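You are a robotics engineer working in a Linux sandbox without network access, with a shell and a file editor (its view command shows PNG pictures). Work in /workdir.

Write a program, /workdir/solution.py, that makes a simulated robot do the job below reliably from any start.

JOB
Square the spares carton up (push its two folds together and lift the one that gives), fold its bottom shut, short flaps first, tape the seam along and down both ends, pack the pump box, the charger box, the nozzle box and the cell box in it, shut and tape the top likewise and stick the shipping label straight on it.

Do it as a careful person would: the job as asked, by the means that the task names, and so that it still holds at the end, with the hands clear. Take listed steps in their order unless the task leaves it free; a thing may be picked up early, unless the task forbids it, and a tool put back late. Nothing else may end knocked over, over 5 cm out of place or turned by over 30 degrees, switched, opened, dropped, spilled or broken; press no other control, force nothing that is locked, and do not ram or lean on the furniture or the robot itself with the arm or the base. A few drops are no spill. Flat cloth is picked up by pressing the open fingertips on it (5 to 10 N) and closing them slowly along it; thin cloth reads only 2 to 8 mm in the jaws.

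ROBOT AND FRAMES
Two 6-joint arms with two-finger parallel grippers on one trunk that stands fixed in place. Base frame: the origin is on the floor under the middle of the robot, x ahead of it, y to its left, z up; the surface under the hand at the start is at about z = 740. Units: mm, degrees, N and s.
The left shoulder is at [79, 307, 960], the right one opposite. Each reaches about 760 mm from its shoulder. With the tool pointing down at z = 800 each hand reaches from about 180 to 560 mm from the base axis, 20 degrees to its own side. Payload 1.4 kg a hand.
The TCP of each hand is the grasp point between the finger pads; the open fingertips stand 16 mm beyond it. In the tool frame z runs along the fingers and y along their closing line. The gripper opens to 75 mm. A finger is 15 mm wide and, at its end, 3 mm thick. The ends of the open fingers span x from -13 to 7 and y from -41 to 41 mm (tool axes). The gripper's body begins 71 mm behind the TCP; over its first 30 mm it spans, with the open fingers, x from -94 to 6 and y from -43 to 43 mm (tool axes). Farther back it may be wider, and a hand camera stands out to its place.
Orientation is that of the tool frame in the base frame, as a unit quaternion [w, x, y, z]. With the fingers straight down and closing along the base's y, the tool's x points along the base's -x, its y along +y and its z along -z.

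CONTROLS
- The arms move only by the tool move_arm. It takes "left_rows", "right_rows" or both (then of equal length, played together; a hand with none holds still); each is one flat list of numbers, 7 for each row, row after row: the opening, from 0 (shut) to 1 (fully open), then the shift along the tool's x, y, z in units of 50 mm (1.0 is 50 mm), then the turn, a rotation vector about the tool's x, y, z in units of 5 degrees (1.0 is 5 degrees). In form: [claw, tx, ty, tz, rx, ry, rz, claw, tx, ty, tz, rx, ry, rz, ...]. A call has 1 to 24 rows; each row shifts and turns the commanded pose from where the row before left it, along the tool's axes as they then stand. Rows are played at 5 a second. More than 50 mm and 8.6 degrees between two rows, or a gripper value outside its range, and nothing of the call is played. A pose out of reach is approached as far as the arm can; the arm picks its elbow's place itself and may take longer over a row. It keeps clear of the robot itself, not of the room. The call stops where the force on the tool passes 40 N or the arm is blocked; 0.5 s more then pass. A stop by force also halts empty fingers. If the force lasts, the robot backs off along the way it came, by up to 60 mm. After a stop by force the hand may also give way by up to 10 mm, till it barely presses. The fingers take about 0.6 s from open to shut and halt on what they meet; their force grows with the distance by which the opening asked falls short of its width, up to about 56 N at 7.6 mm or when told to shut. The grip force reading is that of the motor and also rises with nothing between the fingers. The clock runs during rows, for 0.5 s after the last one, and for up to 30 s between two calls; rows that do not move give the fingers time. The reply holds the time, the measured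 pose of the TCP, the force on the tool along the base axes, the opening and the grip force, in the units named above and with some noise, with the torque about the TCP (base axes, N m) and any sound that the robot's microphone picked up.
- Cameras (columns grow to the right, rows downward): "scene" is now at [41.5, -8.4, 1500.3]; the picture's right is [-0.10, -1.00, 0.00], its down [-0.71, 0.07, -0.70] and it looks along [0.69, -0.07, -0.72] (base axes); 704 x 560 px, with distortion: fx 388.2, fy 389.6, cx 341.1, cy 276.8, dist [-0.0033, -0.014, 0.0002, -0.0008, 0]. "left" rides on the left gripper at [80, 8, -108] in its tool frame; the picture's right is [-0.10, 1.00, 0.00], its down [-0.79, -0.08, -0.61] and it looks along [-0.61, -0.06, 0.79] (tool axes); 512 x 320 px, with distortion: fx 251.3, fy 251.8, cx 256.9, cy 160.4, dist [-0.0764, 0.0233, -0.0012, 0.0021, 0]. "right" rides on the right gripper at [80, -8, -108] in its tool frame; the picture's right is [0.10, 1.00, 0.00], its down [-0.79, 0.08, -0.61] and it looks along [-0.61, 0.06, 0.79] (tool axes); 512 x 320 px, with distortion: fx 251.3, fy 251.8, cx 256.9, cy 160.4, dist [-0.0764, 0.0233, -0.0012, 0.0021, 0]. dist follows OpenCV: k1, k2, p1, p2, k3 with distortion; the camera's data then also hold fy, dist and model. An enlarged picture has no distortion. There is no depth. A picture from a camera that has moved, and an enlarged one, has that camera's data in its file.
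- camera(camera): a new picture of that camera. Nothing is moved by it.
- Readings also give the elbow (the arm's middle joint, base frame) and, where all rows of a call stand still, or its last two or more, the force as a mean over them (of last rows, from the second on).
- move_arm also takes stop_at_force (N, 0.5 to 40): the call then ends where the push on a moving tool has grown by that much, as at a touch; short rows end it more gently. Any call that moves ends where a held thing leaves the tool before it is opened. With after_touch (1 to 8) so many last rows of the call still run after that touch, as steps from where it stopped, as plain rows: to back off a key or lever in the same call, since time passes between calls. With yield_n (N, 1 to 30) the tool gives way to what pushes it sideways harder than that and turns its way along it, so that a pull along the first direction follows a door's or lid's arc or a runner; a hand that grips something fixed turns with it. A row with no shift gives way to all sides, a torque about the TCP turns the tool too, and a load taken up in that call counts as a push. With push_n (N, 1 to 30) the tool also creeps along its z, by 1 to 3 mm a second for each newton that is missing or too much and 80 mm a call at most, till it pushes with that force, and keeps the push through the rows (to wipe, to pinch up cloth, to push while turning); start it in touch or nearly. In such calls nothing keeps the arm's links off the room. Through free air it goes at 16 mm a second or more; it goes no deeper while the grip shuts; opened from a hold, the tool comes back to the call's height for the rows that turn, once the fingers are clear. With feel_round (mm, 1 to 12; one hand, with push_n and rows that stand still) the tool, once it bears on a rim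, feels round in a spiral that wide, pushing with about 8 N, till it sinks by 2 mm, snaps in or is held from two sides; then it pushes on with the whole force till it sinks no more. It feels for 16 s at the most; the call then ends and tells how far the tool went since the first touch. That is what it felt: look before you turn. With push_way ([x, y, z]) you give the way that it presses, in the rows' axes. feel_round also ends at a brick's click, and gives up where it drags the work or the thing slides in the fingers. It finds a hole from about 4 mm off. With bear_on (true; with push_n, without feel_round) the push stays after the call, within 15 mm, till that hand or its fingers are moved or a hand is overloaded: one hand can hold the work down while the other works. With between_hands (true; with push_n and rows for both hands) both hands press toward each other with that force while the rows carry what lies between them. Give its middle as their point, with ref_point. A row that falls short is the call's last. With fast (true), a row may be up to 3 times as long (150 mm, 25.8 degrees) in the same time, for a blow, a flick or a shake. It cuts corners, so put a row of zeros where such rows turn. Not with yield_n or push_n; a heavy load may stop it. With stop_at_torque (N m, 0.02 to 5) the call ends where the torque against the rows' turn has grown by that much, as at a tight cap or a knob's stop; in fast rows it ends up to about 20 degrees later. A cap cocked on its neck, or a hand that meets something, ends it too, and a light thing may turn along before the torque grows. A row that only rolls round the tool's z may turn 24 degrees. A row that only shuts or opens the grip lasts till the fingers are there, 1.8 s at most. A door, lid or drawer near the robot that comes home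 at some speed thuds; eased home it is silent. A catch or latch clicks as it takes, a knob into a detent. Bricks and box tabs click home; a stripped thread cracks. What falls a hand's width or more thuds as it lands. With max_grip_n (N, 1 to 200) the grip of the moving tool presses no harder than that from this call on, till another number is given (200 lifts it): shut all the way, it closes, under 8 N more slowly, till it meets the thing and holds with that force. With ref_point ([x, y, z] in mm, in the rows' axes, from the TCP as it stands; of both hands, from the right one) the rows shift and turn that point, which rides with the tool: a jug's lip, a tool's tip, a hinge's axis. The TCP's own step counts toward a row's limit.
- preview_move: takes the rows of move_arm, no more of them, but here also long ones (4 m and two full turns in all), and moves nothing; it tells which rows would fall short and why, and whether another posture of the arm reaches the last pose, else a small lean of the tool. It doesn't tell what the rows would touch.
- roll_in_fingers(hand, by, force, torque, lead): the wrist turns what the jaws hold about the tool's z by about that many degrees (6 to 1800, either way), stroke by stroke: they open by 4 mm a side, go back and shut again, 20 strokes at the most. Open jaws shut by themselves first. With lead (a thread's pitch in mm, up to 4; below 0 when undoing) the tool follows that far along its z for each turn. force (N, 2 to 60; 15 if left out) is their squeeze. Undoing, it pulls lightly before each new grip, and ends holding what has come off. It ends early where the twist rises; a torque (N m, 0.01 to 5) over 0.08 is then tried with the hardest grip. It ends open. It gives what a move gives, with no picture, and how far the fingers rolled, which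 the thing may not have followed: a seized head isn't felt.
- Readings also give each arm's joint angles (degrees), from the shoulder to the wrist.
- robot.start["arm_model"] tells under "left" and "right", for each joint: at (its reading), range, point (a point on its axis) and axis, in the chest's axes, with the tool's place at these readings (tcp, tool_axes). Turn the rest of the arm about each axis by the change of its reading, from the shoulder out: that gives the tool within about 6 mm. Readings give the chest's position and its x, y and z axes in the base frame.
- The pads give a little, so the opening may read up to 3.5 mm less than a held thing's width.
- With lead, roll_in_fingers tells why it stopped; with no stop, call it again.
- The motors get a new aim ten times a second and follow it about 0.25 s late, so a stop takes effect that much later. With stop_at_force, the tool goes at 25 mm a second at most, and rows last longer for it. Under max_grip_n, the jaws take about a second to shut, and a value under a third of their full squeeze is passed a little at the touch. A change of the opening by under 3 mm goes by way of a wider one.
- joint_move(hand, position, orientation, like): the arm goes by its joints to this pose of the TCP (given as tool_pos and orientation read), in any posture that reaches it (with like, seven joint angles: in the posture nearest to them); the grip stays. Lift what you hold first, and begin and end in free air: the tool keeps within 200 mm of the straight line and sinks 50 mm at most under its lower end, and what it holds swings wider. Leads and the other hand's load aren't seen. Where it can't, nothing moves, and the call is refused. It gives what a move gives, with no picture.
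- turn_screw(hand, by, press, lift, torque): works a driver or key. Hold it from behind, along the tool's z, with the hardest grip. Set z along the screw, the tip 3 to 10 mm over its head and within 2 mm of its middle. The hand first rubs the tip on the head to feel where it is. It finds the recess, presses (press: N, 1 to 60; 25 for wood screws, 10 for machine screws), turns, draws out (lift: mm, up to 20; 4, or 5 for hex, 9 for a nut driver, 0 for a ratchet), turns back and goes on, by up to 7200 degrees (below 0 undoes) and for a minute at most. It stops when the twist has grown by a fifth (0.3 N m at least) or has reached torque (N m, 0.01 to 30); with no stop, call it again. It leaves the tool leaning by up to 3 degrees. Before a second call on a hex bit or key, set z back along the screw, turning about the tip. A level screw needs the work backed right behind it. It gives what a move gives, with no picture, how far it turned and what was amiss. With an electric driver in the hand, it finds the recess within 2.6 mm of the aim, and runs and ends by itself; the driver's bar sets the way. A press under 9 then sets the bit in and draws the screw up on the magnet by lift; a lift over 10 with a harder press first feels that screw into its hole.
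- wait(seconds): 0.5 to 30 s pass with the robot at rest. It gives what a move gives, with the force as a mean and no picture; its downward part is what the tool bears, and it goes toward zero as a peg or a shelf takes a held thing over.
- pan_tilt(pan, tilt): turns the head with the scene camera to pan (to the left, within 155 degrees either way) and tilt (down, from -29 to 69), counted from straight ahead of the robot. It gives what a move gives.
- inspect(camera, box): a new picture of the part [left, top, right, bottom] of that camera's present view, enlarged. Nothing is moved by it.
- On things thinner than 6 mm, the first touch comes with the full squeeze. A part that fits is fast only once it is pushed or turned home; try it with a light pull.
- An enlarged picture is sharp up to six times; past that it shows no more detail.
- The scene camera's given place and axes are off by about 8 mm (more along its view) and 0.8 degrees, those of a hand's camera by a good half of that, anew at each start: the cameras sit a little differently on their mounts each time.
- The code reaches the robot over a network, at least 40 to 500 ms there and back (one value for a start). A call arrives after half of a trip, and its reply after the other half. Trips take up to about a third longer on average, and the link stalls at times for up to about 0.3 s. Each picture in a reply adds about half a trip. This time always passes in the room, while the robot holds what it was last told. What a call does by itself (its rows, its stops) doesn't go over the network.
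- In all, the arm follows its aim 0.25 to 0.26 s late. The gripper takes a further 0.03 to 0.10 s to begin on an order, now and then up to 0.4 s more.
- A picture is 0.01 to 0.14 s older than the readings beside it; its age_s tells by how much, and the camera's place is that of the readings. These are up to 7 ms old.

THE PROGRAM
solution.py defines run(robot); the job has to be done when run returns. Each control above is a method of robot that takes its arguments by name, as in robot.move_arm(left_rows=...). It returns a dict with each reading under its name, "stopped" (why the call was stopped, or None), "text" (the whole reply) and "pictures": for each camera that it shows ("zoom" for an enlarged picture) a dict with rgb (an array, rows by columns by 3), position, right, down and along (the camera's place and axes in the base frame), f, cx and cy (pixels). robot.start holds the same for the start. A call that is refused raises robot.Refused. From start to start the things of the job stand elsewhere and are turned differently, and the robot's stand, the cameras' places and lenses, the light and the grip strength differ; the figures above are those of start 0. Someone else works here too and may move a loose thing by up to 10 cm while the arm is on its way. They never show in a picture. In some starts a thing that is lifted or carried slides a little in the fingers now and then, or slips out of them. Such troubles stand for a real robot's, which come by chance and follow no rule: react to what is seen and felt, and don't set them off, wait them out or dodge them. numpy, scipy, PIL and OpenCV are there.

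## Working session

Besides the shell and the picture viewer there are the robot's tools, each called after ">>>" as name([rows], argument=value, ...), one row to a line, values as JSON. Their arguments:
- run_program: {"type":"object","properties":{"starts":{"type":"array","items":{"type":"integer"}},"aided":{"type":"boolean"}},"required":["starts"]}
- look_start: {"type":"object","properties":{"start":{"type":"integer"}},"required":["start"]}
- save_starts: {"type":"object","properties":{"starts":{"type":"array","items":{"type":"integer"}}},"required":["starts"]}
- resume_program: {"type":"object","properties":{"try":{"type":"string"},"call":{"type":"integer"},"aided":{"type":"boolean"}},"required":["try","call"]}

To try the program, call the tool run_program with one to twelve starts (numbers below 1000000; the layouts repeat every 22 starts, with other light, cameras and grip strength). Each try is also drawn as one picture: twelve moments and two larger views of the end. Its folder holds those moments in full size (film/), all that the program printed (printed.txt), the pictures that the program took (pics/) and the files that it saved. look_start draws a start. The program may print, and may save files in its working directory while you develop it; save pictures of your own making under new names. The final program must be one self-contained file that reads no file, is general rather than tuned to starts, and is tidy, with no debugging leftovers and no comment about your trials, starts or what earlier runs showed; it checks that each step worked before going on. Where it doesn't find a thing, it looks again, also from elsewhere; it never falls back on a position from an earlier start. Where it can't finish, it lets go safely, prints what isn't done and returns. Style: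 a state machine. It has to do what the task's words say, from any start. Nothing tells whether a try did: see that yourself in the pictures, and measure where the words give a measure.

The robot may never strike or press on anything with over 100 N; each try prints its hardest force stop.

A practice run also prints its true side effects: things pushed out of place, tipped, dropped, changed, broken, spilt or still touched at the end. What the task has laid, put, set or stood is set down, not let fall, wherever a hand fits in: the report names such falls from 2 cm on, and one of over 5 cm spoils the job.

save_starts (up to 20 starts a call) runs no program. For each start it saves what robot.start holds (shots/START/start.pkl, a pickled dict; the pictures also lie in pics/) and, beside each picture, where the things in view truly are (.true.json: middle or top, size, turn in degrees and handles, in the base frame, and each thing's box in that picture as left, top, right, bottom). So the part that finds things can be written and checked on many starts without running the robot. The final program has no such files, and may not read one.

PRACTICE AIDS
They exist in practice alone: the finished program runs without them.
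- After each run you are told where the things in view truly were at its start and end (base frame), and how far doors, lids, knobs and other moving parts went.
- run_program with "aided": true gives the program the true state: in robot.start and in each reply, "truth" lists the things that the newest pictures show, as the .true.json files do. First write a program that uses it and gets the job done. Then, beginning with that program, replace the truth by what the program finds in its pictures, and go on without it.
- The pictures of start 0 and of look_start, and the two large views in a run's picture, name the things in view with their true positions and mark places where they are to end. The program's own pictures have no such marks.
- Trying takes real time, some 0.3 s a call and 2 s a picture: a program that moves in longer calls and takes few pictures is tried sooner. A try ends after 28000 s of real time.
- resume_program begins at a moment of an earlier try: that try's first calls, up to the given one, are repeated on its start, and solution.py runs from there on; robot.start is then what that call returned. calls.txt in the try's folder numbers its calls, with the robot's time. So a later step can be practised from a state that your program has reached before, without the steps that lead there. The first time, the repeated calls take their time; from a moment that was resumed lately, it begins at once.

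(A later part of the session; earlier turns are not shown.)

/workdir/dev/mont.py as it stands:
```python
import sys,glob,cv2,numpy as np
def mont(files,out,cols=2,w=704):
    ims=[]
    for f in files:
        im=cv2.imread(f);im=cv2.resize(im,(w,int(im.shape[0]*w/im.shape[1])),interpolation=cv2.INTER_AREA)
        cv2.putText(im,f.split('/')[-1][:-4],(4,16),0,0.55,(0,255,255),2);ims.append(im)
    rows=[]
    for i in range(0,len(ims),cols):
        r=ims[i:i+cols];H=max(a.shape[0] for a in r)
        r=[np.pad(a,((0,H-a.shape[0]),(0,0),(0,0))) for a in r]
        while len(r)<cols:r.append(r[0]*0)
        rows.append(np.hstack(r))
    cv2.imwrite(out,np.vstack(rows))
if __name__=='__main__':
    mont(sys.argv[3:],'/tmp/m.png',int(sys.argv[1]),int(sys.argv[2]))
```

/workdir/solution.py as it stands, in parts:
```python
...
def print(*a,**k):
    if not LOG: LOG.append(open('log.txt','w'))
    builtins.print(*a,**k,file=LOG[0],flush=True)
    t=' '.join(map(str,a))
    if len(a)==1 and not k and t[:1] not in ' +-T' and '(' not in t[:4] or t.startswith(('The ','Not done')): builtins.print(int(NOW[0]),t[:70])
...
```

```bash
cd /workdir; grep -A1 "roll 1[0-7][0-9] " runs/108_start371/log.txt | grep -v "^--" | sed 's/ L .*  / /; s/\[3[01].*//' | cut -c1-130
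```

```text
    roll 105 11 41 0 -7 | -1 112 8 | F [ 0.6  0.3 -5.6] sh 0 4 -1 | ao 2 6 -1 rip 
        told 86 -16 122 -4 154 -18 read 86 -17 122 -2 155 -20 1065.4
    roll 110 17 45 0 0 | -1 112 17 | F [0.2 0.7 0.3] sh 0 4 -1 | ao 3 7 -1  
        told 89 -13 119 -5 161 -27 read 88 -13 120 -4 159 -24 1067.2
    roll 143 15 50 0 0 | -0 148 16 | F [1.9 0.4 0.9] sh 0 4 -1 | ao 3 7 -2  
        told 93 -2 113 -5 166 -27 read 93 -2 113 -3 164 -24 1069.6
    roll 146 -28 53 0 0 | 0 151 -26 | F [1.6 0.8 1.1] sh 0 4 -1 | ao 3 6 -4  
        told 94 4 119 -18 168 -30 read 94 4 120 -15 166 -26 1072.1
    roll 128 -22 53 -4 0 | -2 138 -24 | F [ 3.7 -5.3 -0.4] sh 0 9 -1 | ao 3 6 -4  
        told 92 -0 124 -15 170 -36 read 94 0 124 -18 165 -29 1074.3
    roll 128 -24 53 -5 0 | -2 142 -32 | F [ 4.8 -6.1  1.5] sh 0 13 -2 | ao 3 6 -4  
        told 92 1 124 -14 172 -37 read 94 1 124 -18 165 -27 1075.7
    roll 128 -37 53 -5 0 | -4 140 -39 | F [ 5.1 -4.7  2.3] sh 0 12 -2 | ao 5 6 -3  
        told 93 3 124 -16 172 -36 read 94 3 124 -18 165 -26 1077.1
    roll 128 -50 53 -5 0 | -0 140 -46 | F [ 2.  -5.9 -1.6] sh 0 12 -2 | ao 5 6 -6  
        told 92 5 127 -20 172 -37 read 94 5 126 -24 166 -30 1078.5
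    roll 129 -50 45 -4 0 | -2 131 -51 | F [ 1.  -3.6 -1.4] sh 0 9 -2 | ao 6 6 -7  
        told 90 -3 128 -16 167 -28 read 91 -3 128 -19 162 -23 1080.5
    roll 131 -50 35 -3 0 | 6 139 -52 | F [-1.9 -2.1 -1.8] sh 0 9 -2 | ao 3 6 -7 snap 
        told 86 -13 131 -12 160 -20 read 87 -13 131 -16 155 -16 1082.7
    roll 134 -50 25 -2 0 | 3 144 -53 | F [ 1.2 -1.9 -2.7] sh 0 9 -2 | ao 1 6 -7  
        told 81 -23 133 -10 151 -12 read 82 -23 133 -10 148 -9 1085.0
    roll 150 -44 30 0 0 | -2 160 -52 | F [ 2.6 -0.6 -1. ] sh 0 9 -2 | ao 2 6 -4  
        told 87 -16 127 -11 155 -10 read 87 -16 128 -7 153 -8 1087.2
    roll 170 0 30 0 0 | 2 179 -5 | F [-1.6  0.7  0.3] sh 0 9 -2 | ao 1 6 -3  
        told 89 -13 114 2 157 -9 read 88 -13 116 3 155 -7 1089.6
    roll 160 60 20 0 0 | 2 171 56 | F [-1.3  0.7  0.2] sh 0 9 -2 | ao 0 6 -2  
        told 82 -21 103 15 148 -3 read 82 -20 104 18 147 -2 1092.8
```

```bash
cd /workdir; export OMP_NUM_THREADS=1 OPENBLAS_NUM_THREADS=1; cp -r src dev/src_bak11; python dev/build.py final; grep -n "trace\|note(\|truth\|open(" solution.py; wc -l solution.py; head -40 solution.py; python -m pyflakes solution.py 2>&1 | head; awk 'length>125' solution.py | wc -l; python - <<'EOF'
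import ast,builtins,symtable
src=open('/workdir/solution.py').read()
import importlib.util
spec=importlib.util.spec_from_file_location('s','/workdir/solution.py');m=importlib.util.module_from_spec(spec);spec.loader.exec_module(m)
def walk(t):
    for s in t.get_symbols():
        if s.is_global() and s.is_referenced() and not hasattr(m,s.get_name()) and not hasattr(builtins,s.get_name()): print('undefined',s.get_name(),t.get_name())
    for c in t.get_children(): walk(c)
walk(symtable.symtable(src,'s','exec'))
import re
for n in ast.walk(ast.parse(src)):
    if isinstance(n,(ast.FunctionDef,ast.ClassDef)) and len(re.findall(r'\b'+n.name+r'\b',src))<2: print('unused',n.name)
for n in ast.parse(src).body:
    if isinstance(n,ast.Assign):
        for t in ast.walk(n.targets[0]):
            if isinstance(t,ast.Name) and len(re.findall(r'\b'+t.id+r'\b',src))<2: print('unused',t.id)
EOF
ls runs | sed 's/.*start//' | sort -n | uniq | tail -3
```

```text
1732:    def pop_open(self):
2650 solution.py
"""Squares the spares carton up, shuts and tapes its bottom, packs it, shuts and tapes its top, labels it.

The job is a state machine (class Job). Each state looks with the head camera, plans the hands' poses
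against a model of the room, acts, and looks again to see whether the step worked.
Units: mm, degrees, N; base frame unless said otherwise.
"""
import copy
import itertools
import math
import re
from collections import Counter, namedtuple

import cv2
import numpy as np
from scipy.optimize import least_squares, minimize
from scipy.sparse.csgraph import dijkstra
from scipy.spatial.distance import cdist
from scipy.spatial.transform import Rotation

# ---------------------------------------------------------------------------------------------- geometry

EYE = np.eye(3)
AHEAD, LEFT, UP = EYE
TABLE_Z = 740.0

Block = namedtuple("Block", "centre axes half")


class Trouble(Exception):
    """A step did not go as it should."""


def vec(*parts):
    return np.array(parts, float)


def unit(v):
    v = np.asarray(v, float)
    return v / np.linalg.norm(v, axis=-1, keepdims=True)

python3.13: No module named pyflakes
2
undefined a top
undefined x top
undefined lean top
undefined y top
undefined head top
undefined z top
undefined xs top
undefined side top
undefined up top
370
371
373
```

>>> run_program(starts=[1000,1001,1002,1003,1004,1005,1006,1007,1008,1009,1010,1011], aided=false)

```text
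start 1000: the program ran to its end; ended at 2496 s after 1072 calls; force stops 0; side effects: none; picture: runs/109_start1000/film.png
truly, at the start (base frame, mm): pump box middle [433.0, 227.0, 757.0], turned -172.0 degrees; spares carton inside top [437.0, -133.0, 828.0], turned -89.0 degrees; charger box middle [617.0, 149.0, 757.0], turned 107.0 degrees; nozzle box middle [447.0, 84.0, 754.0], turned -84.0 degrees; cell box middle [374.0, 46.0, 751.0], turned -9.0 degrees; shipping label middle [708.0, 193.0, 815.0], turned -88.0 degrees; folded teal t-shirt middle [357.0, 446.0, 769.0], turned -89.0 degrees; folded teal t-shirt middle [365.0, 437.0, 749.0], turned -91.0 degrees; spares carton front bottom flap middle [388.0, -134.0, 742.0], turned to 0.0 degrees (shut 90.0, open 0.0); spares carton left bottom flap middle [391.0, -98.0, 749.0], turned to 0.0 degrees (shut 90.0, open 0.0); spares carton back bottom flap middle [390.0, -304.0, 752.0], turned to 0.0 degrees (shut 90.0, open 0.0); spares carton left wall middle [481.0, -97.0, 749.0], turned to 2.0 degrees (shut 90.0, open 0.0); spares carton back wall middle [484.0, -302.0, 752.0], turned to 178.0 degrees (shut 90.0, open 0.0); spares carton left top flap middle [571.0, -96.0, 749.0], turned to 0.0 degrees (shut 90.0, open 0.0); spares carton front top flap middle [575.0, -131.0, 742.0], turned to 0.0 degrees (shut 90.0, open 0.0); spares carton back top flap middle [578.0, -301.0, 752.0], turned to 0.0 degrees (shut 90.0, open 0.0)
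truly, at the end (base frame, mm): spares carton middle [495.0, -106.0, 792.0], turned -56.0 degrees; pump box middle [478.0, -119.0, 764.0], turned -58.0 degrees; charger box middle [372.0, -184.0, 764.0], turned 122.0 degrees; nozzle box middle [427.0, -150.0, 757.0], turned -57.0 degrees; shipping label middle [460.0, -135.0, 845.0], turned -147.0 degrees; folded teal t-shirt middle [357.0, 446.0, 769.0], turned -89.0 degrees; folded teal t-shirt middle [365.0, 437.0, 749.0], turned -91.0 degrees
truly, parts that move: spares carton front bottom flap turns from 90 (shut) to 0 (open) degrees: 0 at the start, -1.6 to 90.4 on the way, 89.9 at the end; spares carton left bottom flap turns from 90 (shut) to 0 (open) degrees: 0 at the start, 0 to 153.7 on the way, 89.7 at the end; spares carton back bottom flap turns from 90 (shut) to 0 (open) degrees: 0 at the start, -1.5 to 90.4 on the way, 89.9 at the end; spares carton left wall turns from 90 (shut) to 0 (open) degrees: 2 at the start, 2 to 135 on the way, 90.5 at the end; spares carton back wall turns from 90 (shut) to 0 (open) degrees: 178 at the start, 45 to 178 on the way, 89.5 at the end; spares carton left top flap turns from 90 (shut) to 0 (open) degrees: 0 at the start, 0 to 153.9 on the way, 92.5 at the end; spares carton front top flap turns from 90 (shut) to 0 (open) degrees: 0 at the start, 0 to 90.4 on the way, 90.4 at the end; spares carton back top flap turns from 90 (shut) to 0 (open) degrees: 0 at the start, -1.7 to 90.5 on the way, 89.9 at the end
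stand: the nozzle is in the way
The job is done.

start 1001: the program ran to its end; ended at 2270 s after 1065 calls; force stops 0; side effects: none; picture: runs/109_start1001/film.png
truly, at the start (base frame, mm): spares carton middle [446.0, -67.0, 742.0], turned -93.0 degrees; pump box middle [380.0, 151.0, 757.0], turned -86.0 degrees; spares carton inside top [402.0, -65.0, 828.0], turned -93.0 degrees; charger box middle [372.0, 266.0, 757.0], turned 177.0 degrees; nozzle box middle [568.0, 101.0, 754.0], turned 37.0 degrees; cell box middle [487.0, 194.0, 751.0], turned -74.0 degrees; shipping label middle [677.0, 198.0, 815.0], turned -91.0 degrees; spares carton front bottom flap middle [353.0, -62.0, 742.0], turned to 0.0 degrees (shut 90.0, open 0.0); spares carton left bottom flap middle [359.0, -27.0, 749.0], turned to 0.0 degrees (shut 90.0, open 0.0); spares carton left wall middle [448.0, -32.0, 749.0], turned to 2.0 degrees (shut 90.0, open 0.0); spares carton back bottom flap middle [343.0, -232.0, 752.0], turned to 0.0 degrees (shut 90.0, open 0.0); spares carton back wall middle [437.0, -237.0, 752.0], turned to 178.0 degrees (shut 90.0, open 0.0); spares carton left top flap middle [538.0, -37.0, 749.0], turned to 0.0 degrees (shut 90.0, open 0.0); spares carton front top flap middle [540.0, -73.0, 742.0], turned to 0.0 degrees (shut 90.0, open 0.0); spares carton back top flap middle [531.0, -242.0, 752.0], turned to 0.0 degrees (shut 90.0, open 0.0); folded teal t-shirt middle [357.0, 496.0, 769.0], turned -89.0 degrees
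truly, at the end (base frame, mm): spares carton middle [491.0, -105.0, 792.0], turned -55.0 degrees; pump box middle [473.0, -115.0, 764.0], turned -54.0 degrees; spares carton inside top [420.0, -155.0, 748.0], turned -55.0 degrees; charger box middle [374.0, -188.0, 764.0], turned 127.0 degrees; nozzle box middle [426.0, -151.0, 757.0], turned -54.0 degrees; cell box middle [425.0, -152.0, 782.0], turned -53.0 degrees; shipping label middle [455.0, -135.0, 845.0], turned -145.0 degrees; folded teal t-shirt middle [357.0, 496.0, 769.0], turned -89.0 degrees; folded teal t-shirt middle [365.0, 487.0, 749.0], turned -91.0 degrees
truly, parts that move: spares carton front bottom flap turns from 90 (shut) to 0 (open) degrees: 0 at the start, -0.1 to 90.5 on the way, 90 at the end; spares carton left bottom flap turns from 90 (shut) to 0 (open) degrees: 0 at the start, 0 to 153.6 on the way, 89.7 at the end; spares carton left wall turns from 90 (shut) to 0 (open) degrees: 2 at the start, 2 to 135 on the way, 89.9 at the end; spares carton back bottom flap turns from 90 (shut) to 0 (open) degrees: 0 at the start, -0.1 to 90.5 on the way, 90 at the end; spares carton back wall turns from 90 (shut) to 0 (open) degrees: 178 at the start, 45 to 178 on the way, 90.1 at the end; spares carton left top flap turns from 90 (shut) to 0 (open) degrees: 0 at the start, 0 to 153.8 on the way, 90.3 at the end; spares carton front top flap turns from 90 (shut) to 0 (open) degrees: 0 at the start, 0 to 90.3 on the way, 90.3 at the end; spares carton back top flap turns from 90 (shut) to 0 (open) degrees: 0 at the start, -0.9 to 90.4 on the way, 89.9 at the end
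calibrate_on_table: the cell is no longer where it was
The job is done.

start 1002: the program ran to its end; ended at 2153 s after 1084 calls; force stops 0; side effects: none; picture: runs/109_start1002/film.png
truly, at the start (base frame, mm): spares carton middle [497.0, -66.0, 742.0], turned -93.0 degrees; pump box middle [363.0, 169.0, 757.0], turned -81.0 degrees; spares carton inside top [453.0, -64.0, 828.0], turned -93.0 degrees; charger box middle [581.0, 155.0, 757.0], turned 156.0 degrees; nozzle box middle [454.0, 225.0, 754.0], turned 50.0 degrees; cell box middle [429.0, 115.0, 751.0], turned -75.0 degrees; shipping label middle [714.0, 208.0, 815.0], turned -80.0 degrees; spares carton front bottom flap middle [404.0, -61.0, 742.0], turned to 0.0 degrees (shut 90.0, open 0.0); spares carton left bottom flap middle [409.0, -26.0, 749.0], turned to 0.0 degrees (shut 90.0, open 0.0); spares carton back bottom flap middle [396.0, -231.0, 752.0], turned to 0.0 degrees (shut 90.0, open 0.0); folded teal t-shirt middle [357.0, 496.0, 769.0], turned -89.0 degrees; folded teal t-shirt middle [365.0, 487.0, 749.0], turned -91.0 degrees; spares carton left wall middle [499.0, -30.0, 749.0], turned to 2.0 degrees (shut 90.0, open 0.0); spares carton back wall middle [490.0, -235.0, 752.0], turned to 178.0 degrees (shut 90.0, open 0.0); spares carton front top flap middle [591.0, -70.0, 742.0], turned to 0.0 degrees (shut 90.0, open 0.0); spares carton left top flap middle [589.0, -34.0, 749.0], turned to 0.0 degrees (shut 90.0, open 0.0)
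truly, at the end (base frame, mm): spares carton middle [483.0, -109.0, 792.0], turned -56.0 degrees; pump box middle [464.0, -119.0, 764.0], turned -57.0 degrees; charger box middle [361.0, -189.0, 764.0], turned 123.0 degrees; nozzle box middle [415.0, -154.0, 757.0], turned -57.0 degrees; cell box middle [415.0, -156.0, 782.0], turned -56.0 degrees; shipping label middle [447.0, -135.0, 845.0], turned -146.0 degrees; folded teal t-shirt middle [357.0, 496.0, 769.0], turned -89.0 degrees; folded teal t-shirt middle [365.0, 487.0, 749.0], turned -91.0 degrees
truly, parts that move: spares carton front bottom flap turns from 90 (shut) to 0 (open) degrees: 0 at the start, -0.9 to 90.5 on the way, 90 at the end; spares carton left bottom flap turns from 90 (shut) to 0 (open) degrees: 0 at the start, 0 to 159.2 on the way, 89.7 at the end; spares carton back bottom flap turns from 90 (shut) to 0 (open) degrees: 0 at the start, -1.2 to 90.5 on the way, 90 at the end; spares carton left wall turns from 90 (shut) to 0 (open) degrees: 2 at the start, 2 to 135 on the way, 91 at the end; spares carton back wall turns from 90 (shut) to 0 (open) degrees: 178 at the start, 45 to 178 on the way, 89 at the end; spares carton front top flap turns from 90 (shut) to 0 (open) degrees: 0 at the start, 0 to 90.3 on the way, 90.3 at the end; spares carton left top flap turns from 90 (shut) to 0 (open) degrees: 0 at the start, 0 to 152.3 on the way, 90 at the end; spares carton back top flap turns from 90 (shut) to 0 (open) degrees: 0 at the start, -0.5 to 90.3 on the way, 89.8 at the end
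survey: the charger box is not to be seen
stand: the cell is in the way
The job is done.

start 1003: the program ran to its end; ended at 2394 s after 1175 calls; force stops 0; side effects: none; picture: runs/109_start1003/film.png
truly, at the start (base frame, mm): spares carton middle [475.0, -150.0, 742.0], turned -90.0 degrees; pump box middle [458.0, 46.0, 757.0], turned -168.0 degrees; spares carton inside top [430.0, -150.0, 828.0], turned -90.0 degrees; charger box middle [600.0, 108.0, 757.0], turned -92.0 degrees; nozzle box middle [491.0, 140.0, 754.0], turned -174.0 degrees; cell box middle [398.0, 154.0, 751.0], turned 172.0 degrees; shipping label middle [715.0, 60.0, 815.0], turned -90.0 degrees; spares carton left bottom flap middle [385.0, -115.0, 749.0], turned to 0.0 degrees (shut 90.0, open 0.0); spares carton front bottom flap middle [381.0, -150.0, 742.0], turned to 0.0 degrees (shut 90.0, open 0.0); spares carton left wall middle [475.0, -115.0, 749.0], turned to 2.0 degrees (shut 90.0, open 0.0); spares carton back bottom flap middle [381.0, -320.0, 752.0], turned to 0.0 degrees (shut 90.0, open 0.0); folded teal t-shirt middle [357.0, 396.0, 769.0], turned -89.0 degrees; folded teal t-shirt middle [365.0, 387.0, 749.0], turned -91.0 degrees; spares carton back wall middle [475.0, -320.0, 752.0], turned to 178.0 degrees (shut 90.0, open 0.0); spares carton left top flap middle [565.0, -115.0, 749.0], turned to 0.0 degrees (shut 90.0, open 0.0); spares carton front top flap middle [569.0, -150.0, 742.0], turned to 0.0 degrees (shut 90.0, open 0.0)
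truly, at the end (base frame, mm): spares carton middle [481.0, -120.0, 792.0], turned -54.0 degrees; pump box middle [469.0, -140.0, 764.0], turned -54.0 degrees; spares carton inside top [411.0, -171.0, 748.0], turned -54.0 degrees; charger box middle [363.0, -210.0, 763.0], turned -55.0 degrees; nozzle box middle [413.0, -168.0, 757.0], turned -55.0 degrees; cell box middle [415.0, -171.0, 782.0], turned 125.0 degrees; shipping label middle [444.0, -142.0, 845.0], turned -144.0 degrees; folded teal t-shirt middle [357.0, 396.0, 769.0], turned -89.0 degrees; folded teal t-shirt middle [365.0, 387.0, 749.0], turned -91.0 degrees
truly, parts that move: spares carton left bottom flap turns from 90 (shut) to 0 (open) degrees: 0 at the start, 0 to 152 on the way, 89.7 at the end; spares carton front bottom flap turns from 90 (shut) to 0 (open) degrees: 0 at the start, -1 to 90.4 on the way, 90 at the end; spares carton left wall turns from 90 (shut) to 0 (open) degrees: 2 at the start, 2 to 135 on the way, 91.2 at the end; spares carton back bottom flap turns from 90 (shut) to 0 (open) degrees: 0 at the start, -0.7 to 90.4 on the way, 90 at the end; spares carton back wall turns from 90 (shut) to 0 (open) degrees: 178 at the start, 45 to 178 on the way, 88.8 at the end; spares carton left top flap turns from 90 (shut) to 0 (open) degrees: 0 at the start, 0 to 157 on the way, 92.2 at the end; spares carton front top flap turns from 90 (shut) to 0 (open) degrees: 0 at the start, -0.3 to 90.2 on the way, 90.1 at the end; spares carton back top flap turns from 90 (shut) to 0 (open) degrees: 0 at the start, -2.2 to 90.4 on the way, 89.8 at the end
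pack: the nozzle is no longer where it was
The job is done.

start 1004: the program ran to its end; ended at 2537 s after 1118 calls; force stops 0; side effects: none; picture: runs/109_start1004/film.png
truly, at the start (base frame, mm): spares carton middle [475.0, -150.0, 742.0], turned -90.0 degrees; pump box middle [415.0, 69.0, 757.0], turned -79.0 degrees; spares carton inside top [430.0, -150.0, 828.0], turned -90.0 degrees; charger box middle [602.0, 46.0, 757.0], turned 127.0 degrees; nozzle box middle [491.0, 30.0, 754.0], turned 74.0 degrees; cell box middle [488.0, 152.0, 751.0], turned 69.0 degrees; shipping label middle [715.0, 60.0, 815.0], turned -90.0 degrees; spares carton front bottom flap middle [381.0, -150.0, 742.0], turned to 0.0 degrees (shut 90.0, open 0.0); spares carton left bottom flap middle [385.0, -115.0, 749.0], turned to 0.0 degrees (shut 90.0, open 0.0); spares carton back bottom flap middle [381.0, -320.0, 752.0], turned to 0.0 degrees (shut 90.0, open 0.0); spares carton left wall middle [475.0, -115.0, 749.0], turned to 2.0 degrees (shut 90.0, open 0.0); spares carton back wall middle [475.0, -320.0, 752.0], turned to 178.0 degrees (shut 90.0, open 0.0); spares carton front top flap middle [569.0, -150.0, 742.0], turned to 0.0 degrees (shut 90.0, open 0.0); spares carton left top flap middle [565.0, -115.0, 749.0], turned to 0.0 degrees (shut 90.0, open 0.0); spares carton back top flap middle [569.0, -320.0, 752.0], turned to 0.0 degrees (shut 90.0, open 0.0); folded teal t-shirt middle [357.0, 396.0, 769.0], turned -89.0 degrees
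truly, at the end (base frame, mm): spares carton middle [489.0, -109.0, 792.0], turned -57.0 degrees; pump box middle [472.0, -120.0, 764.0], turned -57.0 degrees; spares carton inside top [416.0, -157.0, 748.0], turned -57.0 degrees; charger box middle [369.0, -185.0, 764.0], turned 124.0 degrees; nozzle box middle [422.0, -151.0, 757.0], turned 123.0 degrees; cell box middle [418.0, -150.0, 782.0], turned 123.0 degrees; shipping label middle [452.0, -136.0, 845.0], turned -146.0 degrees; folded teal t-shirt middle [357.0, 396.0, 769.0], turned -89.0 degrees; folded teal t-shirt middle [365.0, 387.0, 749.0], turned -91.0 degrees
truly, parts that move: spares carton front bottom flap turns from 90 (shut) to 0 (open) degrees: 0 at the start, -0.2 to 90.4 on the way, 89.9 at the end; spares carton left bottom flap turns from 90 (shut) to 0 (open) degrees: 0 at the start, 0 to 153.9 on the way, 89.7 at the end; spares carton back bottom flap turns from 90 (shut) to 0 (open) degrees: 0 at the start, 0 to 90.4 on the way, 89.9 at the end; spares carton left wall turns from 90 (shut) to 0 (open) degrees: 2 at the start, 2 to 135 on the way, 90.6 at the end; spares carton back wall turns from 90 (shut) to 0 (open) degrees: 178 at the start, 45 to 178 on the way, 89.4 at the end; spares carton front top flap turns from 90 (shut) to 0 (open) degrees: 0 at the start, 0 to 90.4 on the way, 90.3 at the end; spares carton left top flap turns from 90 (shut) to 0 (open) degrees: 0 at the start, 0 to 151.5 on the way, 90.5 at the end; spares carton back top flap turns from 90 (shut) to 0 (open) degrees: 0 at the start, -2.3 to 90.4 on the way, 89.8 at the end
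raise_walls: the pump is in the way
raise_walls: the nozzle is in the way
raise_walls: the gun is in the way
The job is done.

start 1005: the program ran to its end; ended at 2287 s after 1016 calls; force stops 0; side effects: none; picture: runs/109_start1005/film.png
truly, at the start (base frame, mm): pump box middle [365.0, 12.0, 757.0], turned -88.0 degrees; spares carton inside top [430.0, -200.0, 828.0], turned -90.0 degrees; charger box middle [568.0, 108.0, 757.0], turned 78.0 degrees; nozzle box middle [623.0, 2.0, 754.0], turned -68.0 degrees; cell box middle [437.0, 34.0, 751.0], turned 118.0 degrees; shipping label middle [715.0, 10.0, 815.0], turned -90.0 degrees; spares carton front bottom flap middle [381.0, -200.0, 742.0], turned to 0.0 degrees (shut 90.0, open 0.0); spares carton left bottom flap middle [385.0, -165.0, 749.0], turned to 0.0 degrees (shut 90.0, open 0.0); spares carton back bottom flap middle [381.0, -370.0, 752.0], turned to 0.0 degrees (shut 90.0, open 0.0); spares carton left wall middle [475.0, -165.0, 749.0], turned to 2.0 degrees (shut 90.0, open 0.0); spares carton back wall middle [475.0, -370.0, 752.0], turned to 178.0 degrees (shut 90.0, open 0.0); spares carton left top flap middle [565.0, -165.0, 749.0], turned to 0.0 degrees (shut 90.0, open 0.0); spares carton front top flap middle [569.0, -200.0, 742.0], turned to 0.0 degrees (shut 90.0, open 0.0); spares carton back top flap middle [569.0, -370.0, 752.0], turned to 0.0 degrees (shut 90.0, open 0.0); folded teal t-shirt middle [357.0, 346.0, 769.0], turned -89.0 degrees; folded teal t-shirt middle [365.0, 337.0, 749.0], turned -91.0 degrees
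truly, at the end (base frame, mm): spares carton middle [498.0, -148.0, 792.0], turned -57.0 degrees; pump box middle [478.0, -156.0, 764.0], turned -58.0 degrees; spares carton inside top [425.0, -195.0, 748.0], turned -57.0 degrees; charger box middle [372.0, -224.0, 764.0], turned 123.0 degrees; nozzle box middle [429.0, -190.0, 757.0], turned -59.0 degrees; cell box middle [426.0, -191.0, 782.0], turned 122.0 degrees; shipping label middle [464.0, -177.0, 845.0], turned -148.0 degrees; folded teal t-shirt middle [357.0, 346.0, 769.0], turned -89.0 degrees; folded teal t-shirt middle [365.0, 337.0, 749.0], turned -91.0 degrees
truly, parts that move: spares carton front bottom flap turns from 90 (shut) to 0 (open) degrees: 0 at the start, 0 to 90.4 on the way, 90 at the end; spares carton left bottom flap turns from 90 (shut) to 0 (open) degrees: 0 at the start, 0 to 156.4 on the way, 89.7 at the end; spares carton back bottom flap turns from 90 (shut) to 0 (open) degrees: 0 at the start, 0 to 90.3 on the way, 89.9 at the end; spares carton left wall turns from 90 (shut) to 0 (open) degrees: 2 at the start, 2 to 135 on the way, 91.3 at the end; spares carton back wall turns from 90 (shut) to 0 (open) degrees: 178 at the start, 45 to 178 on the way, 88.7 at the end; spares carton left top flap turns from 90 (shut) to 0 (open) degrees: 0 at the start, 0 to 155.1 on the way, 93.2 at the end; spares carton front top flap turns from 90 (shut) to 0 (open) degrees: 0 at the start, -0.8 to 90.4 on the way, 90.1 at the end; spares carton back top flap turns from 90 (shut) to 0 (open) degrees: 0 at the start, -3.8 to 90.4 on the way, 89.9 at the end
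The job is done.

start 1006: the program ran to its end; ended at 2123 s after 1060 calls; force stops 0; side effects: none; picture: runs/109_start1006/film.png
truly, at the start (base frame, mm): spares carton middle [475.0, -200.0, 742.0], turned -90.0 degrees; pump box middle [369.0, 65.0, 757.0], turned 38.0 degrees; spares carton inside top [430.0, -200.0, 828.0], turned -90.0 degrees; charger box middle [505.0, 108.0, 757.0], turned 38.0 degrees; nozzle box middle [580.0, -51.0, 754.0], turned 1.0 degrees; cell box middle [604.0, 51.0, 751.0], turned -140.0 degrees; shipping label middle [715.0, 10.0, 815.0], turned -90.0 degrees; spares carton left bottom flap middle [385.0, -165.0, 749.0], turned to 0.0 degrees (shut 90.0, open 0.0); spares carton front bottom flap middle [381.0, -200.0, 742.0], turned to 0.0 degrees (shut 90.0, open 0.0); spares carton left wall middle [475.0, -165.0, 749.0], turned to 2.0 degrees (shut 90.0, open 0.0); folded teal t-shirt middle [357.0, 346.0, 769.0], turned -89.0 degrees; spares carton back bottom flap middle [381.0, -370.0, 752.0], turned to 0.0 degrees (shut 90.0, open 0.0); folded teal t-shirt middle [365.0, 337.0, 749.0], turned -91.0 degrees; spares carton back wall middle [475.0, -370.0, 752.0], turned to 178.0 degrees (shut 90.0, open 0.0); spares carton left top flap middle [565.0, -165.0, 749.0], turned to 0.0 degrees (shut 90.0, open 0.0); spares carton front top flap middle [569.0, -200.0, 742.0], turned to 0.0 degrees (shut 90.0, open 0.0)
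truly, at the end (base frame, mm): spares carton middle [497.0, -120.0, 792.0], turned -52.0 degrees; pump box middle [482.0, -134.0, 764.0], turned -52.0 degrees; charger box middle [384.0, -212.0, 764.0], turned -51.0 degrees; nozzle box middle [432.0, -170.0, 757.0], turned -53.0 degrees; cell box middle [431.0, -174.0, 782.0], turned 127.0 degrees; shipping label middle [460.0, -150.0, 845.0], turned -142.0 degrees; folded teal t-shirt middle [357.0, 346.0, 769.0], turned -89.0 degrees; folded teal t-shirt middle [365.0, 337.0, 749.0], turned -91.0 degrees
truly, parts that move: spares carton left bottom flap turns from 90 (shut) to 0 (open) degrees: 0 at the start, 0 to 153.9 on the way, 89.7 at the end; spares carton front bottom flap turns from 90 (shut) to 0 (open) degrees: 0 at the start, 0 to 90.3 on the way, 90 at the end; spares carton left wall turns from 90 (shut) to 0 (open) degrees: 2 at the start, 2 to 135 on the way, 91.5 at the end; spares carton back bottom flap turns from 90 (shut) to 0 (open) degrees: 0 at the start, 0 to 90.3 on the way, 90 at the end; spares carton back wall turns from 90 (shut) to 0 (open) degrees: 178 at the start, 45 to 178 on the way, 88.5 at the end; spares carton left top flap turns from 90 (shut) to 0 (open) degrees: 0 at the start, 0 to 150.4 on the way, 90 at the end; spares carton front top flap turns from 90 (shut) to 0 (open) degrees: 0 at the start, -0.1 to 90.3 on the way, 90.2 at the end; spares carton back top flap turns from 90 (shut) to 0 (open) degrees: 0 at the start, -1.1 to 90.3 on the way, 89.8 at the end
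The job is done.

start 1007: the program ran to its end; ended at 2005 s after 1018 calls; force stops 0; side effects: none; picture: runs/109_start1007/film.png
truly, at the start (base frame, mm): spares carton middle [328.0, -101.0, 742.0], turned -90.0 degrees; pump box middle [280.0, 138.0, 757.0], turned -121.0 degrees; spares carton inside top [283.0, -101.0, 828.0], turned -90.0 degrees; charger box middle [456.0, 62.0, 757.0], turned 167.0 degrees; nozzle box middle [468.0, 203.0, 754.0], turned 171.0 degrees; cell box middle [380.0, 177.0, 751.0], turned 54.0 degrees; shipping label middle [609.0, 188.0, 815.0], turned -85.0 degrees; spares carton left wall middle [328.0, -66.0, 749.0], turned to 2.0 degrees (shut 90.0, open 0.0); spares carton front bottom flap middle [234.0, -101.0, 742.0], turned to 0.0 degrees (shut 90.0, open 0.0); spares carton left bottom flap middle [238.0, -66.0, 749.0], turned to 0.0 degrees (shut 90.0, open 0.0); spares carton back wall middle [328.0, -271.0, 752.0], turned to 178.0 degrees (shut 90.0, open 0.0); spares carton left top flap middle [418.0, -66.0, 749.0], turned to 0.0 degrees (shut 90.0, open 0.0); spares carton front top flap middle [422.0, -101.0, 742.0], turned to 0.0 degrees (shut 90.0, open 0.0); spares carton back bottom flap middle [234.0, -271.0, 752.0], turned to 0.0 degrees (shut 90.0, open 0.0); spares carton back top flap middle [422.0, -271.0, 752.0], turned to 0.0 degrees (shut 90.0, open 0.0); carton leaflet middle [629.0, -168.0, 873.0], turned -92.0 degrees
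truly, at the end (base frame, mm): spares carton middle [420.0, -114.0, 792.0], turned -64.0 degrees; pump box middle [399.0, -121.0, 764.0], turned -63.0 degrees; spares carton inside top [343.0, -152.0, 748.0], turned -64.0 degrees; charger box middle [291.0, -177.0, 764.0], turned 117.0 degrees; nozzle box middle [348.0, -147.0, 759.0], turned 117.0 degrees; cell box middle [343.0, -144.0, 784.0], turned -64.0 degrees; shipping label middle [380.0, -133.0, 845.0], turned -154.0 degrees; folded teal t-shirt middle [257.0, 446.0, 769.0], turned -89.0 degrees; folded teal t-shirt middle [265.0, 437.0, 749.0], turned -91.0 degrees
truly, parts that move: spares carton left wall turns from 90 (shut) to 0 (open) degrees: 2 at the start, 2 to 135 on the way, 91.8 at the end; spares carton front bottom flap turns from 90 (shut) to 0 (open) degrees: 0 at the start, -2.3 to 90.4 on the way, 90 at the end; spares carton left bottom flap turns from 90 (shut) to 0 (open) degrees: 0 at the start, 0 to 155.8 on the way, 89.7 at the end; spares carton back wall turns from 90 (shut) to 0 (open) degrees: 178 at the start, 45 to 178 on the way, 88.2 at the end; spares carton left top flap turns from 90 (shut) to 0 (open) degrees: 0 at the start, 0 to 154 on the way, 92.2 at the end; spares carton front top flap turns from 90 (shut) to 0 (open) degrees: 0 at the start, 0 to 90.4 on the way, 90.3 at the end; spares carton back bottom flap turns from 90 (shut) to 0 (open) degrees: 0 at the start, -2.1 to 90.4 on the way, 90 at the end; spares carton back top flap turns from 90 (shut) to 0 (open) degrees: 0 at the start, -2.4 to 90.4 on the way, 89.9 at the end
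raise_walls: the pump is in the way
The job is done.

start 1008: the program ran to its end; ended at 2498 s after 1047 calls; force stops 0; side effects: none; picture: runs/109_start1008/film.png
truly, at the start (base frame, mm): spares carton middle [425.0, -50.0, 742.0], turned -90.0 degrees; pump box middle [311.0, 191.0, 757.0], turned 59.0 degrees; spares carton inside top [380.0, -50.0, 828.0], turned -90.0 degrees; charger box middle [534.0, 256.0, 757.0], turned 55.0 degrees; nozzle box middle [419.0, 256.0, 754.0], turned 120.0 degrees; cell box middle [472.0, 149.0, 751.0], turned -112.0 degrees; shipping label middle [665.0, 160.0, 815.0], turned -90.0 degrees; spares carton front bottom flap middle [331.0, -50.0, 742.0], turned to 0.0 degrees (shut 90.0, open 0.0); spares carton left bottom flap middle [335.0, -15.0, 749.0], turned to 0.0 degrees (shut 90.0, open 0.0); folded teal t-shirt middle [307.0, 496.0, 769.0], turned -89.0 degrees; spares carton back bottom flap middle [331.0, -220.0, 752.0], turned to 0.0 degrees (shut 90.0, open 0.0); spares carton left wall middle [425.0, -15.0, 749.0], turned to 2.0 degrees (shut 90.0, open 0.0); folded teal t-shirt middle [315.0, 487.0, 749.0], turned -91.0 degrees; spares carton back wall middle [425.0, -220.0, 752.0], turned to 178.0 degrees (shut 90.0, open 0.0); spares carton front top flap middle [519.0, -50.0, 742.0], turned to 0.0 degrees (shut 90.0, open 0.0); spares carton left top flap middle [515.0, -15.0, 749.0], turned to 0.0 degrees (shut 90.0, open 0.0)
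truly, at the end (base frame, mm): spares carton middle [462.0, -104.0, 792.0], turned -56.0 degrees; pump box middle [442.0, -117.0, 764.0], turned -58.0 degrees; charger box middle [339.0, -184.0, 764.0], turned -57.0 degrees; nozzle box middle [394.0, -149.0, 757.0], turned 122.0 degrees; cell box middle [393.0, -151.0, 782.0], turned 124.0 degrees; shipping label middle [427.0, -135.0, 845.0], turned -146.0 degrees; folded teal t-shirt middle [307.0, 496.0, 769.0], turned -89.0 degrees; folded teal t-shirt middle [315.0, 487.0, 749.0], turned -91.0 degrees
truly, parts that move: spares carton front bottom flap turns from 90 (shut) to 0 (open) degrees: 0 at the start, 0 to 90.4 on the way, 90 at the end; spares carton left bottom flap turns from 90 (shut) to 0 (open) degrees: 0 at the start, 0 to 151.1 on the way, 89.7 at the end; spares carton back bottom flap turns from 90 (shut) to 0 (open) degrees: 0 at the start, 0 to 90.4 on the way, 90 at the end; spares carton left wall turns from 90 (shut) to 0 (open) degrees: 2 at the start, 2 to 135 on the way, 90.3 at the end; spares carton back wall turns from 90 (shut) to 0 (open) degrees: 178 at the start, 45 to 178 on the way, 89.7 at the end; spares carton front top flap turns from 90 (shut) to 0 (open) degrees: 0 at the start, 0 to 90.4 on the way, 90.4 at the end; spares carton left top flap turns from 90 (shut) to 0 (open) degrees: 0 at the start, 0 to 153.6 on the way, 92.5 at the end; spares carton back top flap turns from 90 (shut) to 0 (open) degrees: 0 at the start, -2.2 to 90.5 on the way, 89.9 at the end
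The job is done.

start 1009: the program ran to its end; ended at 1943 s after 1030 calls; force stops 0; side effects: none; picture: runs/109_start1009/film.png
truly, at the start (base frame, mm): spares carton middle [425.0, -200.0, 742.0], turned -90.0 degrees; pump box middle [318.0, 107.0, 757.0], turned 148.0 degrees; spares carton inside top [380.0, -200.0, 828.0], turned -90.0 degrees; charger box middle [556.0, -24.0, 757.0], turned -179.0 degrees; nozzle box middle [468.0, -1.0, 754.0], turned -90.0 degrees; cell box middle [390.0, 12.0, 751.0], turned -95.0 degrees; shipping label middle [665.0, 10.0, 815.0], turned -90.0 degrees; spares carton front bottom flap middle [331.0, -200.0, 742.0], turned to 0.0 degrees (shut 90.0, open 0.0); spares carton left bottom flap middle [335.0, -165.0, 749.0], turned to 0.0 degrees (shut 90.0, open 0.0); spares carton back bottom flap middle [331.0, -370.0, 752.0], turned to 0.0 degrees (shut 90.0, open 0.0); spares carton left wall middle [425.0, -165.0, 749.0], turned to 2.0 degrees (shut 90.0, open 0.0); spares carton back wall middle [425.0, -370.0, 752.0], turned to 178.0 degrees (shut 90.0, open 0.0); folded teal t-shirt middle [307.0, 346.0, 769.0], turned -89.0 degrees; folded teal t-shirt middle [315.0, 337.0, 749.0], turned -91.0 degrees; spares carton left top flap middle [515.0, -165.0, 749.0], turned to 0.0 degrees (shut 90.0, open 0.0); spares carton front top flap middle [519.0, -200.0, 742.0], turned to 0.0 degrees (shut 90.0, open 0.0)
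truly, at the end (base frame, mm): spares carton middle [471.0, -156.0, 792.0], turned -60.0 degrees; pump box middle [451.0, -163.0, 764.0], turned -60.0 degrees; spares carton inside top [396.0, -200.0, 748.0], turned -60.0 degrees; charger box middle [343.0, -224.0, 764.0], turned -60.0 degrees; nozzle box middle [402.0, -194.0, 757.0], turned -61.0 degrees; cell box middle [399.0, -192.0, 782.0], turned 120.0 degrees; shipping label middle [665.0, 10.0, 815.0], turned -90.0 degrees; folded teal t-shirt middle [307.0, 346.0, 769.0], turned -89.0 degrees; folded teal t-shirt middle [315.0, 337.0, 749.0], turned -91.0 degrees; red tape gun middle [546.0, -634.0, 769.0], turned 51.0 degrees; spares carton back wall middle [318.0, -239.0, 792.0], turned to 88.2 degrees (shut 90.0, open 0.0); spares carton back top flap middle [347.0, -222.0, 870.0], turned to 51.2 degrees (shut 90.0, open 0.0); spares carton right top flap middle [435.0, -265.0, 839.0], turned to 90.4 degrees (shut 90.0, open 0.0)
truly, parts that move: spares carton front bottom flap turns from 90 (shut) to 0 (open) degrees: 0 at the start, -6 to 90.4 on the way, 90 at the end; spares carton left bottom flap turns from 90 (shut) to 0 (open) degrees: 0 at the start, 0 to 155.4 on the way, 89.7 at the end; spares carton back bottom flap turns from 90 (shut) to 0 (open) degrees: 0 at the start, -5.5 to 90.3 on the way, 90 at the end; spares carton left wall turns from 90 (shut) to 0 (open) degrees: 2 at the start, 2 to 135 on the way, 91.8 at the end; spares carton back wall turns from 90 (shut) to 0 (open) degrees: 178 at the start, 45 to 178 on the way, 88.2 at the end; spares carton left top flap turns from 90 (shut) to 0 (open) degrees: 0 at the start, 0 to 154.9 on the way, 91.9 at the end; spares carton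 front top flap turns from 90 (shut) to 0 (open) degrees: 0 at the start, -0.9 to 90.3 on the way, 52.4 at the end; spares carton back top flap turns from 90 (shut) to 0 (open) degrees: 0 at the start, -1.7 to 88.5 on the way, 51.2 at the end
raise_walls: the nozzle is in the way
pack: something is in the way inside the carton
fetch_gun: the gun is not between the fingers
fetch_gun: the gun is out of reach
fetch_gun: the gun is out of reach
fetch_gun: the gun is out of reach
fetch_gun: the gun is out of reach
fetch_gun: the gun is out of reach
fetch_gun: the gun is out of reach
fetch_gun: the gun is out of reach
fetch_gun: the gun is out of reach
fetch_gun: the gun is out of reach
fetch_gun: the gun is out of reach
fetch_gun: the gun is out of reach
fetch_gun: the gun is out of reach
fetch_gun: the gun is out of reach
fetch_gun: the gun is out of reach
fetch_gun: the gun is out of reach
fetch_gun: the gun is out of reach
fetch_gun: the gun is out of reach
fetch_gun: the gun is out of reach
fetch_gun: the gun is out of reach
fetch_gun: the gun is out of reach
fetch_gun: the gun is out of reach
fetch_gun: the gun is out of reach
fetch_gun: the gun is out of reach
fetch_gun: the gun is out of reach
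Not done: tape the top; stick the label on

start 1010: the program ran to its end; ended at 2573 s after 1117 calls; force stops 0; side effects: none; picture: runs/109_start1010/film.png
truly, at the start (base frame, mm): spares carton middle [476.0, -236.0, 742.0], turned -88.0 degrees; pump box middle [367.0, -11.0, 757.0], turned -69.0 degrees; spares carton inside top [432.0, -238.0, 828.0], turned -88.0 degrees; charger box middle [395.0, 98.0, 757.0], turned -12.0 degrees; nozzle box middle [549.0, 91.0, 754.0], turned 108.0 degrees; cell box middle [529.0, -37.0, 751.0], turned -131.0 degrees; shipping label middle [654.0, 93.0, 815.0], turned -99.0 degrees; folded teal t-shirt middle [357.0, 346.0, 769.0], turned -89.0 degrees; spares carton left bottom flap middle [385.0, -205.0, 749.0], turned to 0.0 degrees (shut 90.0, open 0.0); spares carton front bottom flap middle [383.0, -240.0, 742.0], turned to 0.0 degrees (shut 90.0, open 0.0); folded teal t-shirt middle [365.0, 337.0, 749.0], turned -91.0 degrees; spares carton left wall middle [475.0, -201.0, 749.0], turned to 2.0 degrees (shut 90.0, open 0.0); spares carton back bottom flap middle [390.0, -410.0, 752.0], turned to 0.0 degrees (shut 90.0, open 0.0); spares carton left top flap middle [565.0, -198.0, 749.0], turned to 0.0 degrees (shut 90.0, open 0.0); spares carton front top flap middle [570.0, -232.0, 742.0], turned to 0.0 degrees (shut 90.0, open 0.0); spares carton back wall middle [484.0, -406.0, 752.0], turned to 178.0 degrees (shut 90.0, open 0.0)
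truly, at the end (base frame, mm): spares carton middle [500.0, -179.0, 792.0], turned -57.0 degrees; pump box middle [482.0, -189.0, 764.0], turned -57.0 degrees; charger box middle [377.0, -259.0, 764.0], turned -57.0 degrees; nozzle box middle [431.0, -222.0, 757.0], turned 122.0 degrees; cell box middle [430.0, -223.0, 782.0], turned 122.0 degrees; shipping label middle [464.0, -204.0, 845.0], turned -146.0 degrees; folded teal t-shirt middle [357.0, 346.0, 769.0], turned -89.0 degrees; folded teal t-shirt middle [365.0, 337.0, 749.0], turned -91.0 degrees; red tape gun middle [507.0, -595.0, 769.0], turned 9.0 degrees
truly, parts that move: spares carton left bottom flap turns from 90 (shut) to 0 (open) degrees: 0 at the start, 0 to 153.8 on the way, 89.7 at the end; spares carton front bottom flap turns from 90 (shut) to 0 (open) degrees: 0 at the start, 0 to 90.4 on the way, 89.9 at the end; spares carton left wall turns from 90 (shut) to 0 (open) degrees: 2 at the start, 2 to 135 on the way, 91.4 at the end; spares carton back bottom flap turns from 90 (shut) to 0 (open) degrees: 0 at the start, 0 to 90.3 on the way, 89.9 at the end; spares carton left top flap turns from 90 (shut) to 0 (open) degrees: 0 at the start, 0 to 154.6 on the way, 93.1 at the end; spares carton front top flap turns from 90 (shut) to 0 (open) degrees: 0 at the start, -0.3 to 90.4 on the way, 90.3 at the end; spares carton back wall turns from 90 (shut) to 0 (open) degrees: 178 at the start, 45 to 178 on the way, 88.6 at the end; spares carton back top flap turns from 90 (shut) to 0 (open) degrees: 0 at the start, -1.3 to 90.4 on the way, 89.9 at the end
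pop_open: the gun is in the way
stand: the charger is in the way
The job is done.

start 1011: the program ran to its end; ended at 2508 s after 1095 calls; force stops 0; side effects: none; picture: runs/109_start1011/film.png
truly, at the start (base frame, mm): spares carton middle [525.0, -100.0, 742.0], turned -90.0 degrees; pump box middle [388.0, 175.0, 757.0], turned -94.0 degrees; spares carton inside top [480.0, -100.0, 828.0], turned -90.0 degrees; charger box middle [671.0, 106.0, 757.0], turned -120.0 degrees; nozzle box middle [568.0, 151.0, 754.0], turned 22.0 degrees; cell box middle [504.0, 62.0, 751.0], turned 119.0 degrees; shipping label middle [765.0, 110.0, 815.0], turned -90.0 degrees; spares carton front bottom flap middle [431.0, -100.0, 742.0], turned to 0.0 degrees (shut 90.0, open 0.0); spares carton left bottom flap middle [435.0, -65.0, 749.0], turned to 0.0 degrees (shut 90.0, open 0.0); folded teal t-shirt middle [407.0, 446.0, 769.0], turned -89.0 degrees; spares carton back bottom flap middle [431.0, -270.0, 752.0], turned to 0.0 degrees (shut 90.0, open 0.0); folded teal t-shirt middle [415.0, 437.0, 749.0], turned -91.0 degrees; spares carton left wall middle [525.0, -65.0, 749.0], turned to 2.0 degrees (shut 90.0, open 0.0); spares carton back wall middle [525.0, -270.0, 752.0], turned to 178.0 degrees (shut 90.0, open 0.0); spares carton left top flap middle [615.0, -65.0, 749.0], turned to 0.0 degrees (shut 90.0, open 0.0); spares carton front top flap middle [619.0, -100.0, 742.0], turned to 0.0 degrees (shut 90.0, open 0.0)
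truly, at the end (base frame, mm): spares carton middle [515.0, -96.0, 792.0], turned -50.0 degrees; pump box middle [500.0, -109.0, 764.0], turned 130.0 degrees; charger box middle [403.0, -189.0, 764.0], turned 131.0 degrees; nozzle box middle [452.0, -148.0, 757.0], turned 129.0 degrees; cell box middle [451.0, -148.0, 782.0], turned 130.0 degrees; shipping label middle [485.0, -126.0, 845.0], turned -140.0 degrees; folded teal t-shirt middle [407.0, 446.0, 769.0], turned -89.0 degrees; folded teal t-shirt middle [415.0, 437.0, 749.0], turned -91.0 degrees
truly, parts that move: spares carton front bottom flap turns from 90 (shut) to 0 (open) degrees: 0 at the start, 0 to 90.4 on the way, 89.9 at the end; spares carton left bottom flap turns from 90 (shut) to 0 (open) degrees: 0 at the start, 0 to 157.3 on the way, 89.7 at the end; spares carton back bottom flap turns from 90 (shut) to 0 (open) degrees: 0 at the start, 0 to 90.4 on the way, 89.9 at the end; spares carton left wall turns from 90 (shut) to 0 (open) degrees: 2 at the start, 2 to 135 on the way, 91.2 at the end; spares carton back wall turns from 90 (shut) to 0 (open) degrees: 178 at the start, 45 to 178 on the way, 88.8 at the end; spares carton left top flap turns from 90 (shut) to 0 (open) degrees: 0 at the start, 0 to 155.8 on the way, 90 at the end; spares carton front top flap turns from 90 (shut) to 0 (open) degrees: 0 at the start, 0 to 90.3 on the way, 90.2 at the end; spares carton back top flap turns from 90 (shut) to 0 (open) degrees: 0 at the start, -2.8 to 90.3 on the way, 89.8 at the end
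The job is done.
```

```bash
cd /workdir; cp solution.py dev/solution_109.py; ls runs/109_start1009 runs/109_start1009/film; fs=""; for s in 1000 1001 1002 1003 1004 1005 1006 1007 1008 1010 1011; do f=$(ls runs/109_start$s/pics/*_zoom.png | sort -V | tail -2 | head -1); cp $f /tmp/e$s.png; fs="$fs /tmp/e$s.png"; done; python dev/mont.py 4 480 $fs
```

```text
runs/109_start1009:
calls.txt
film
film.png
pics
printed.txt
solution.py

runs/109_start1009/film:
00_0s.png
01_49s.png
02_107s.png
03_179s.png
04_287s.png
05_445s.png
06_691s.png
07_853s.png
08_1054s.png
09_1307s.png
10_1619s.png
11_1943s.png
```

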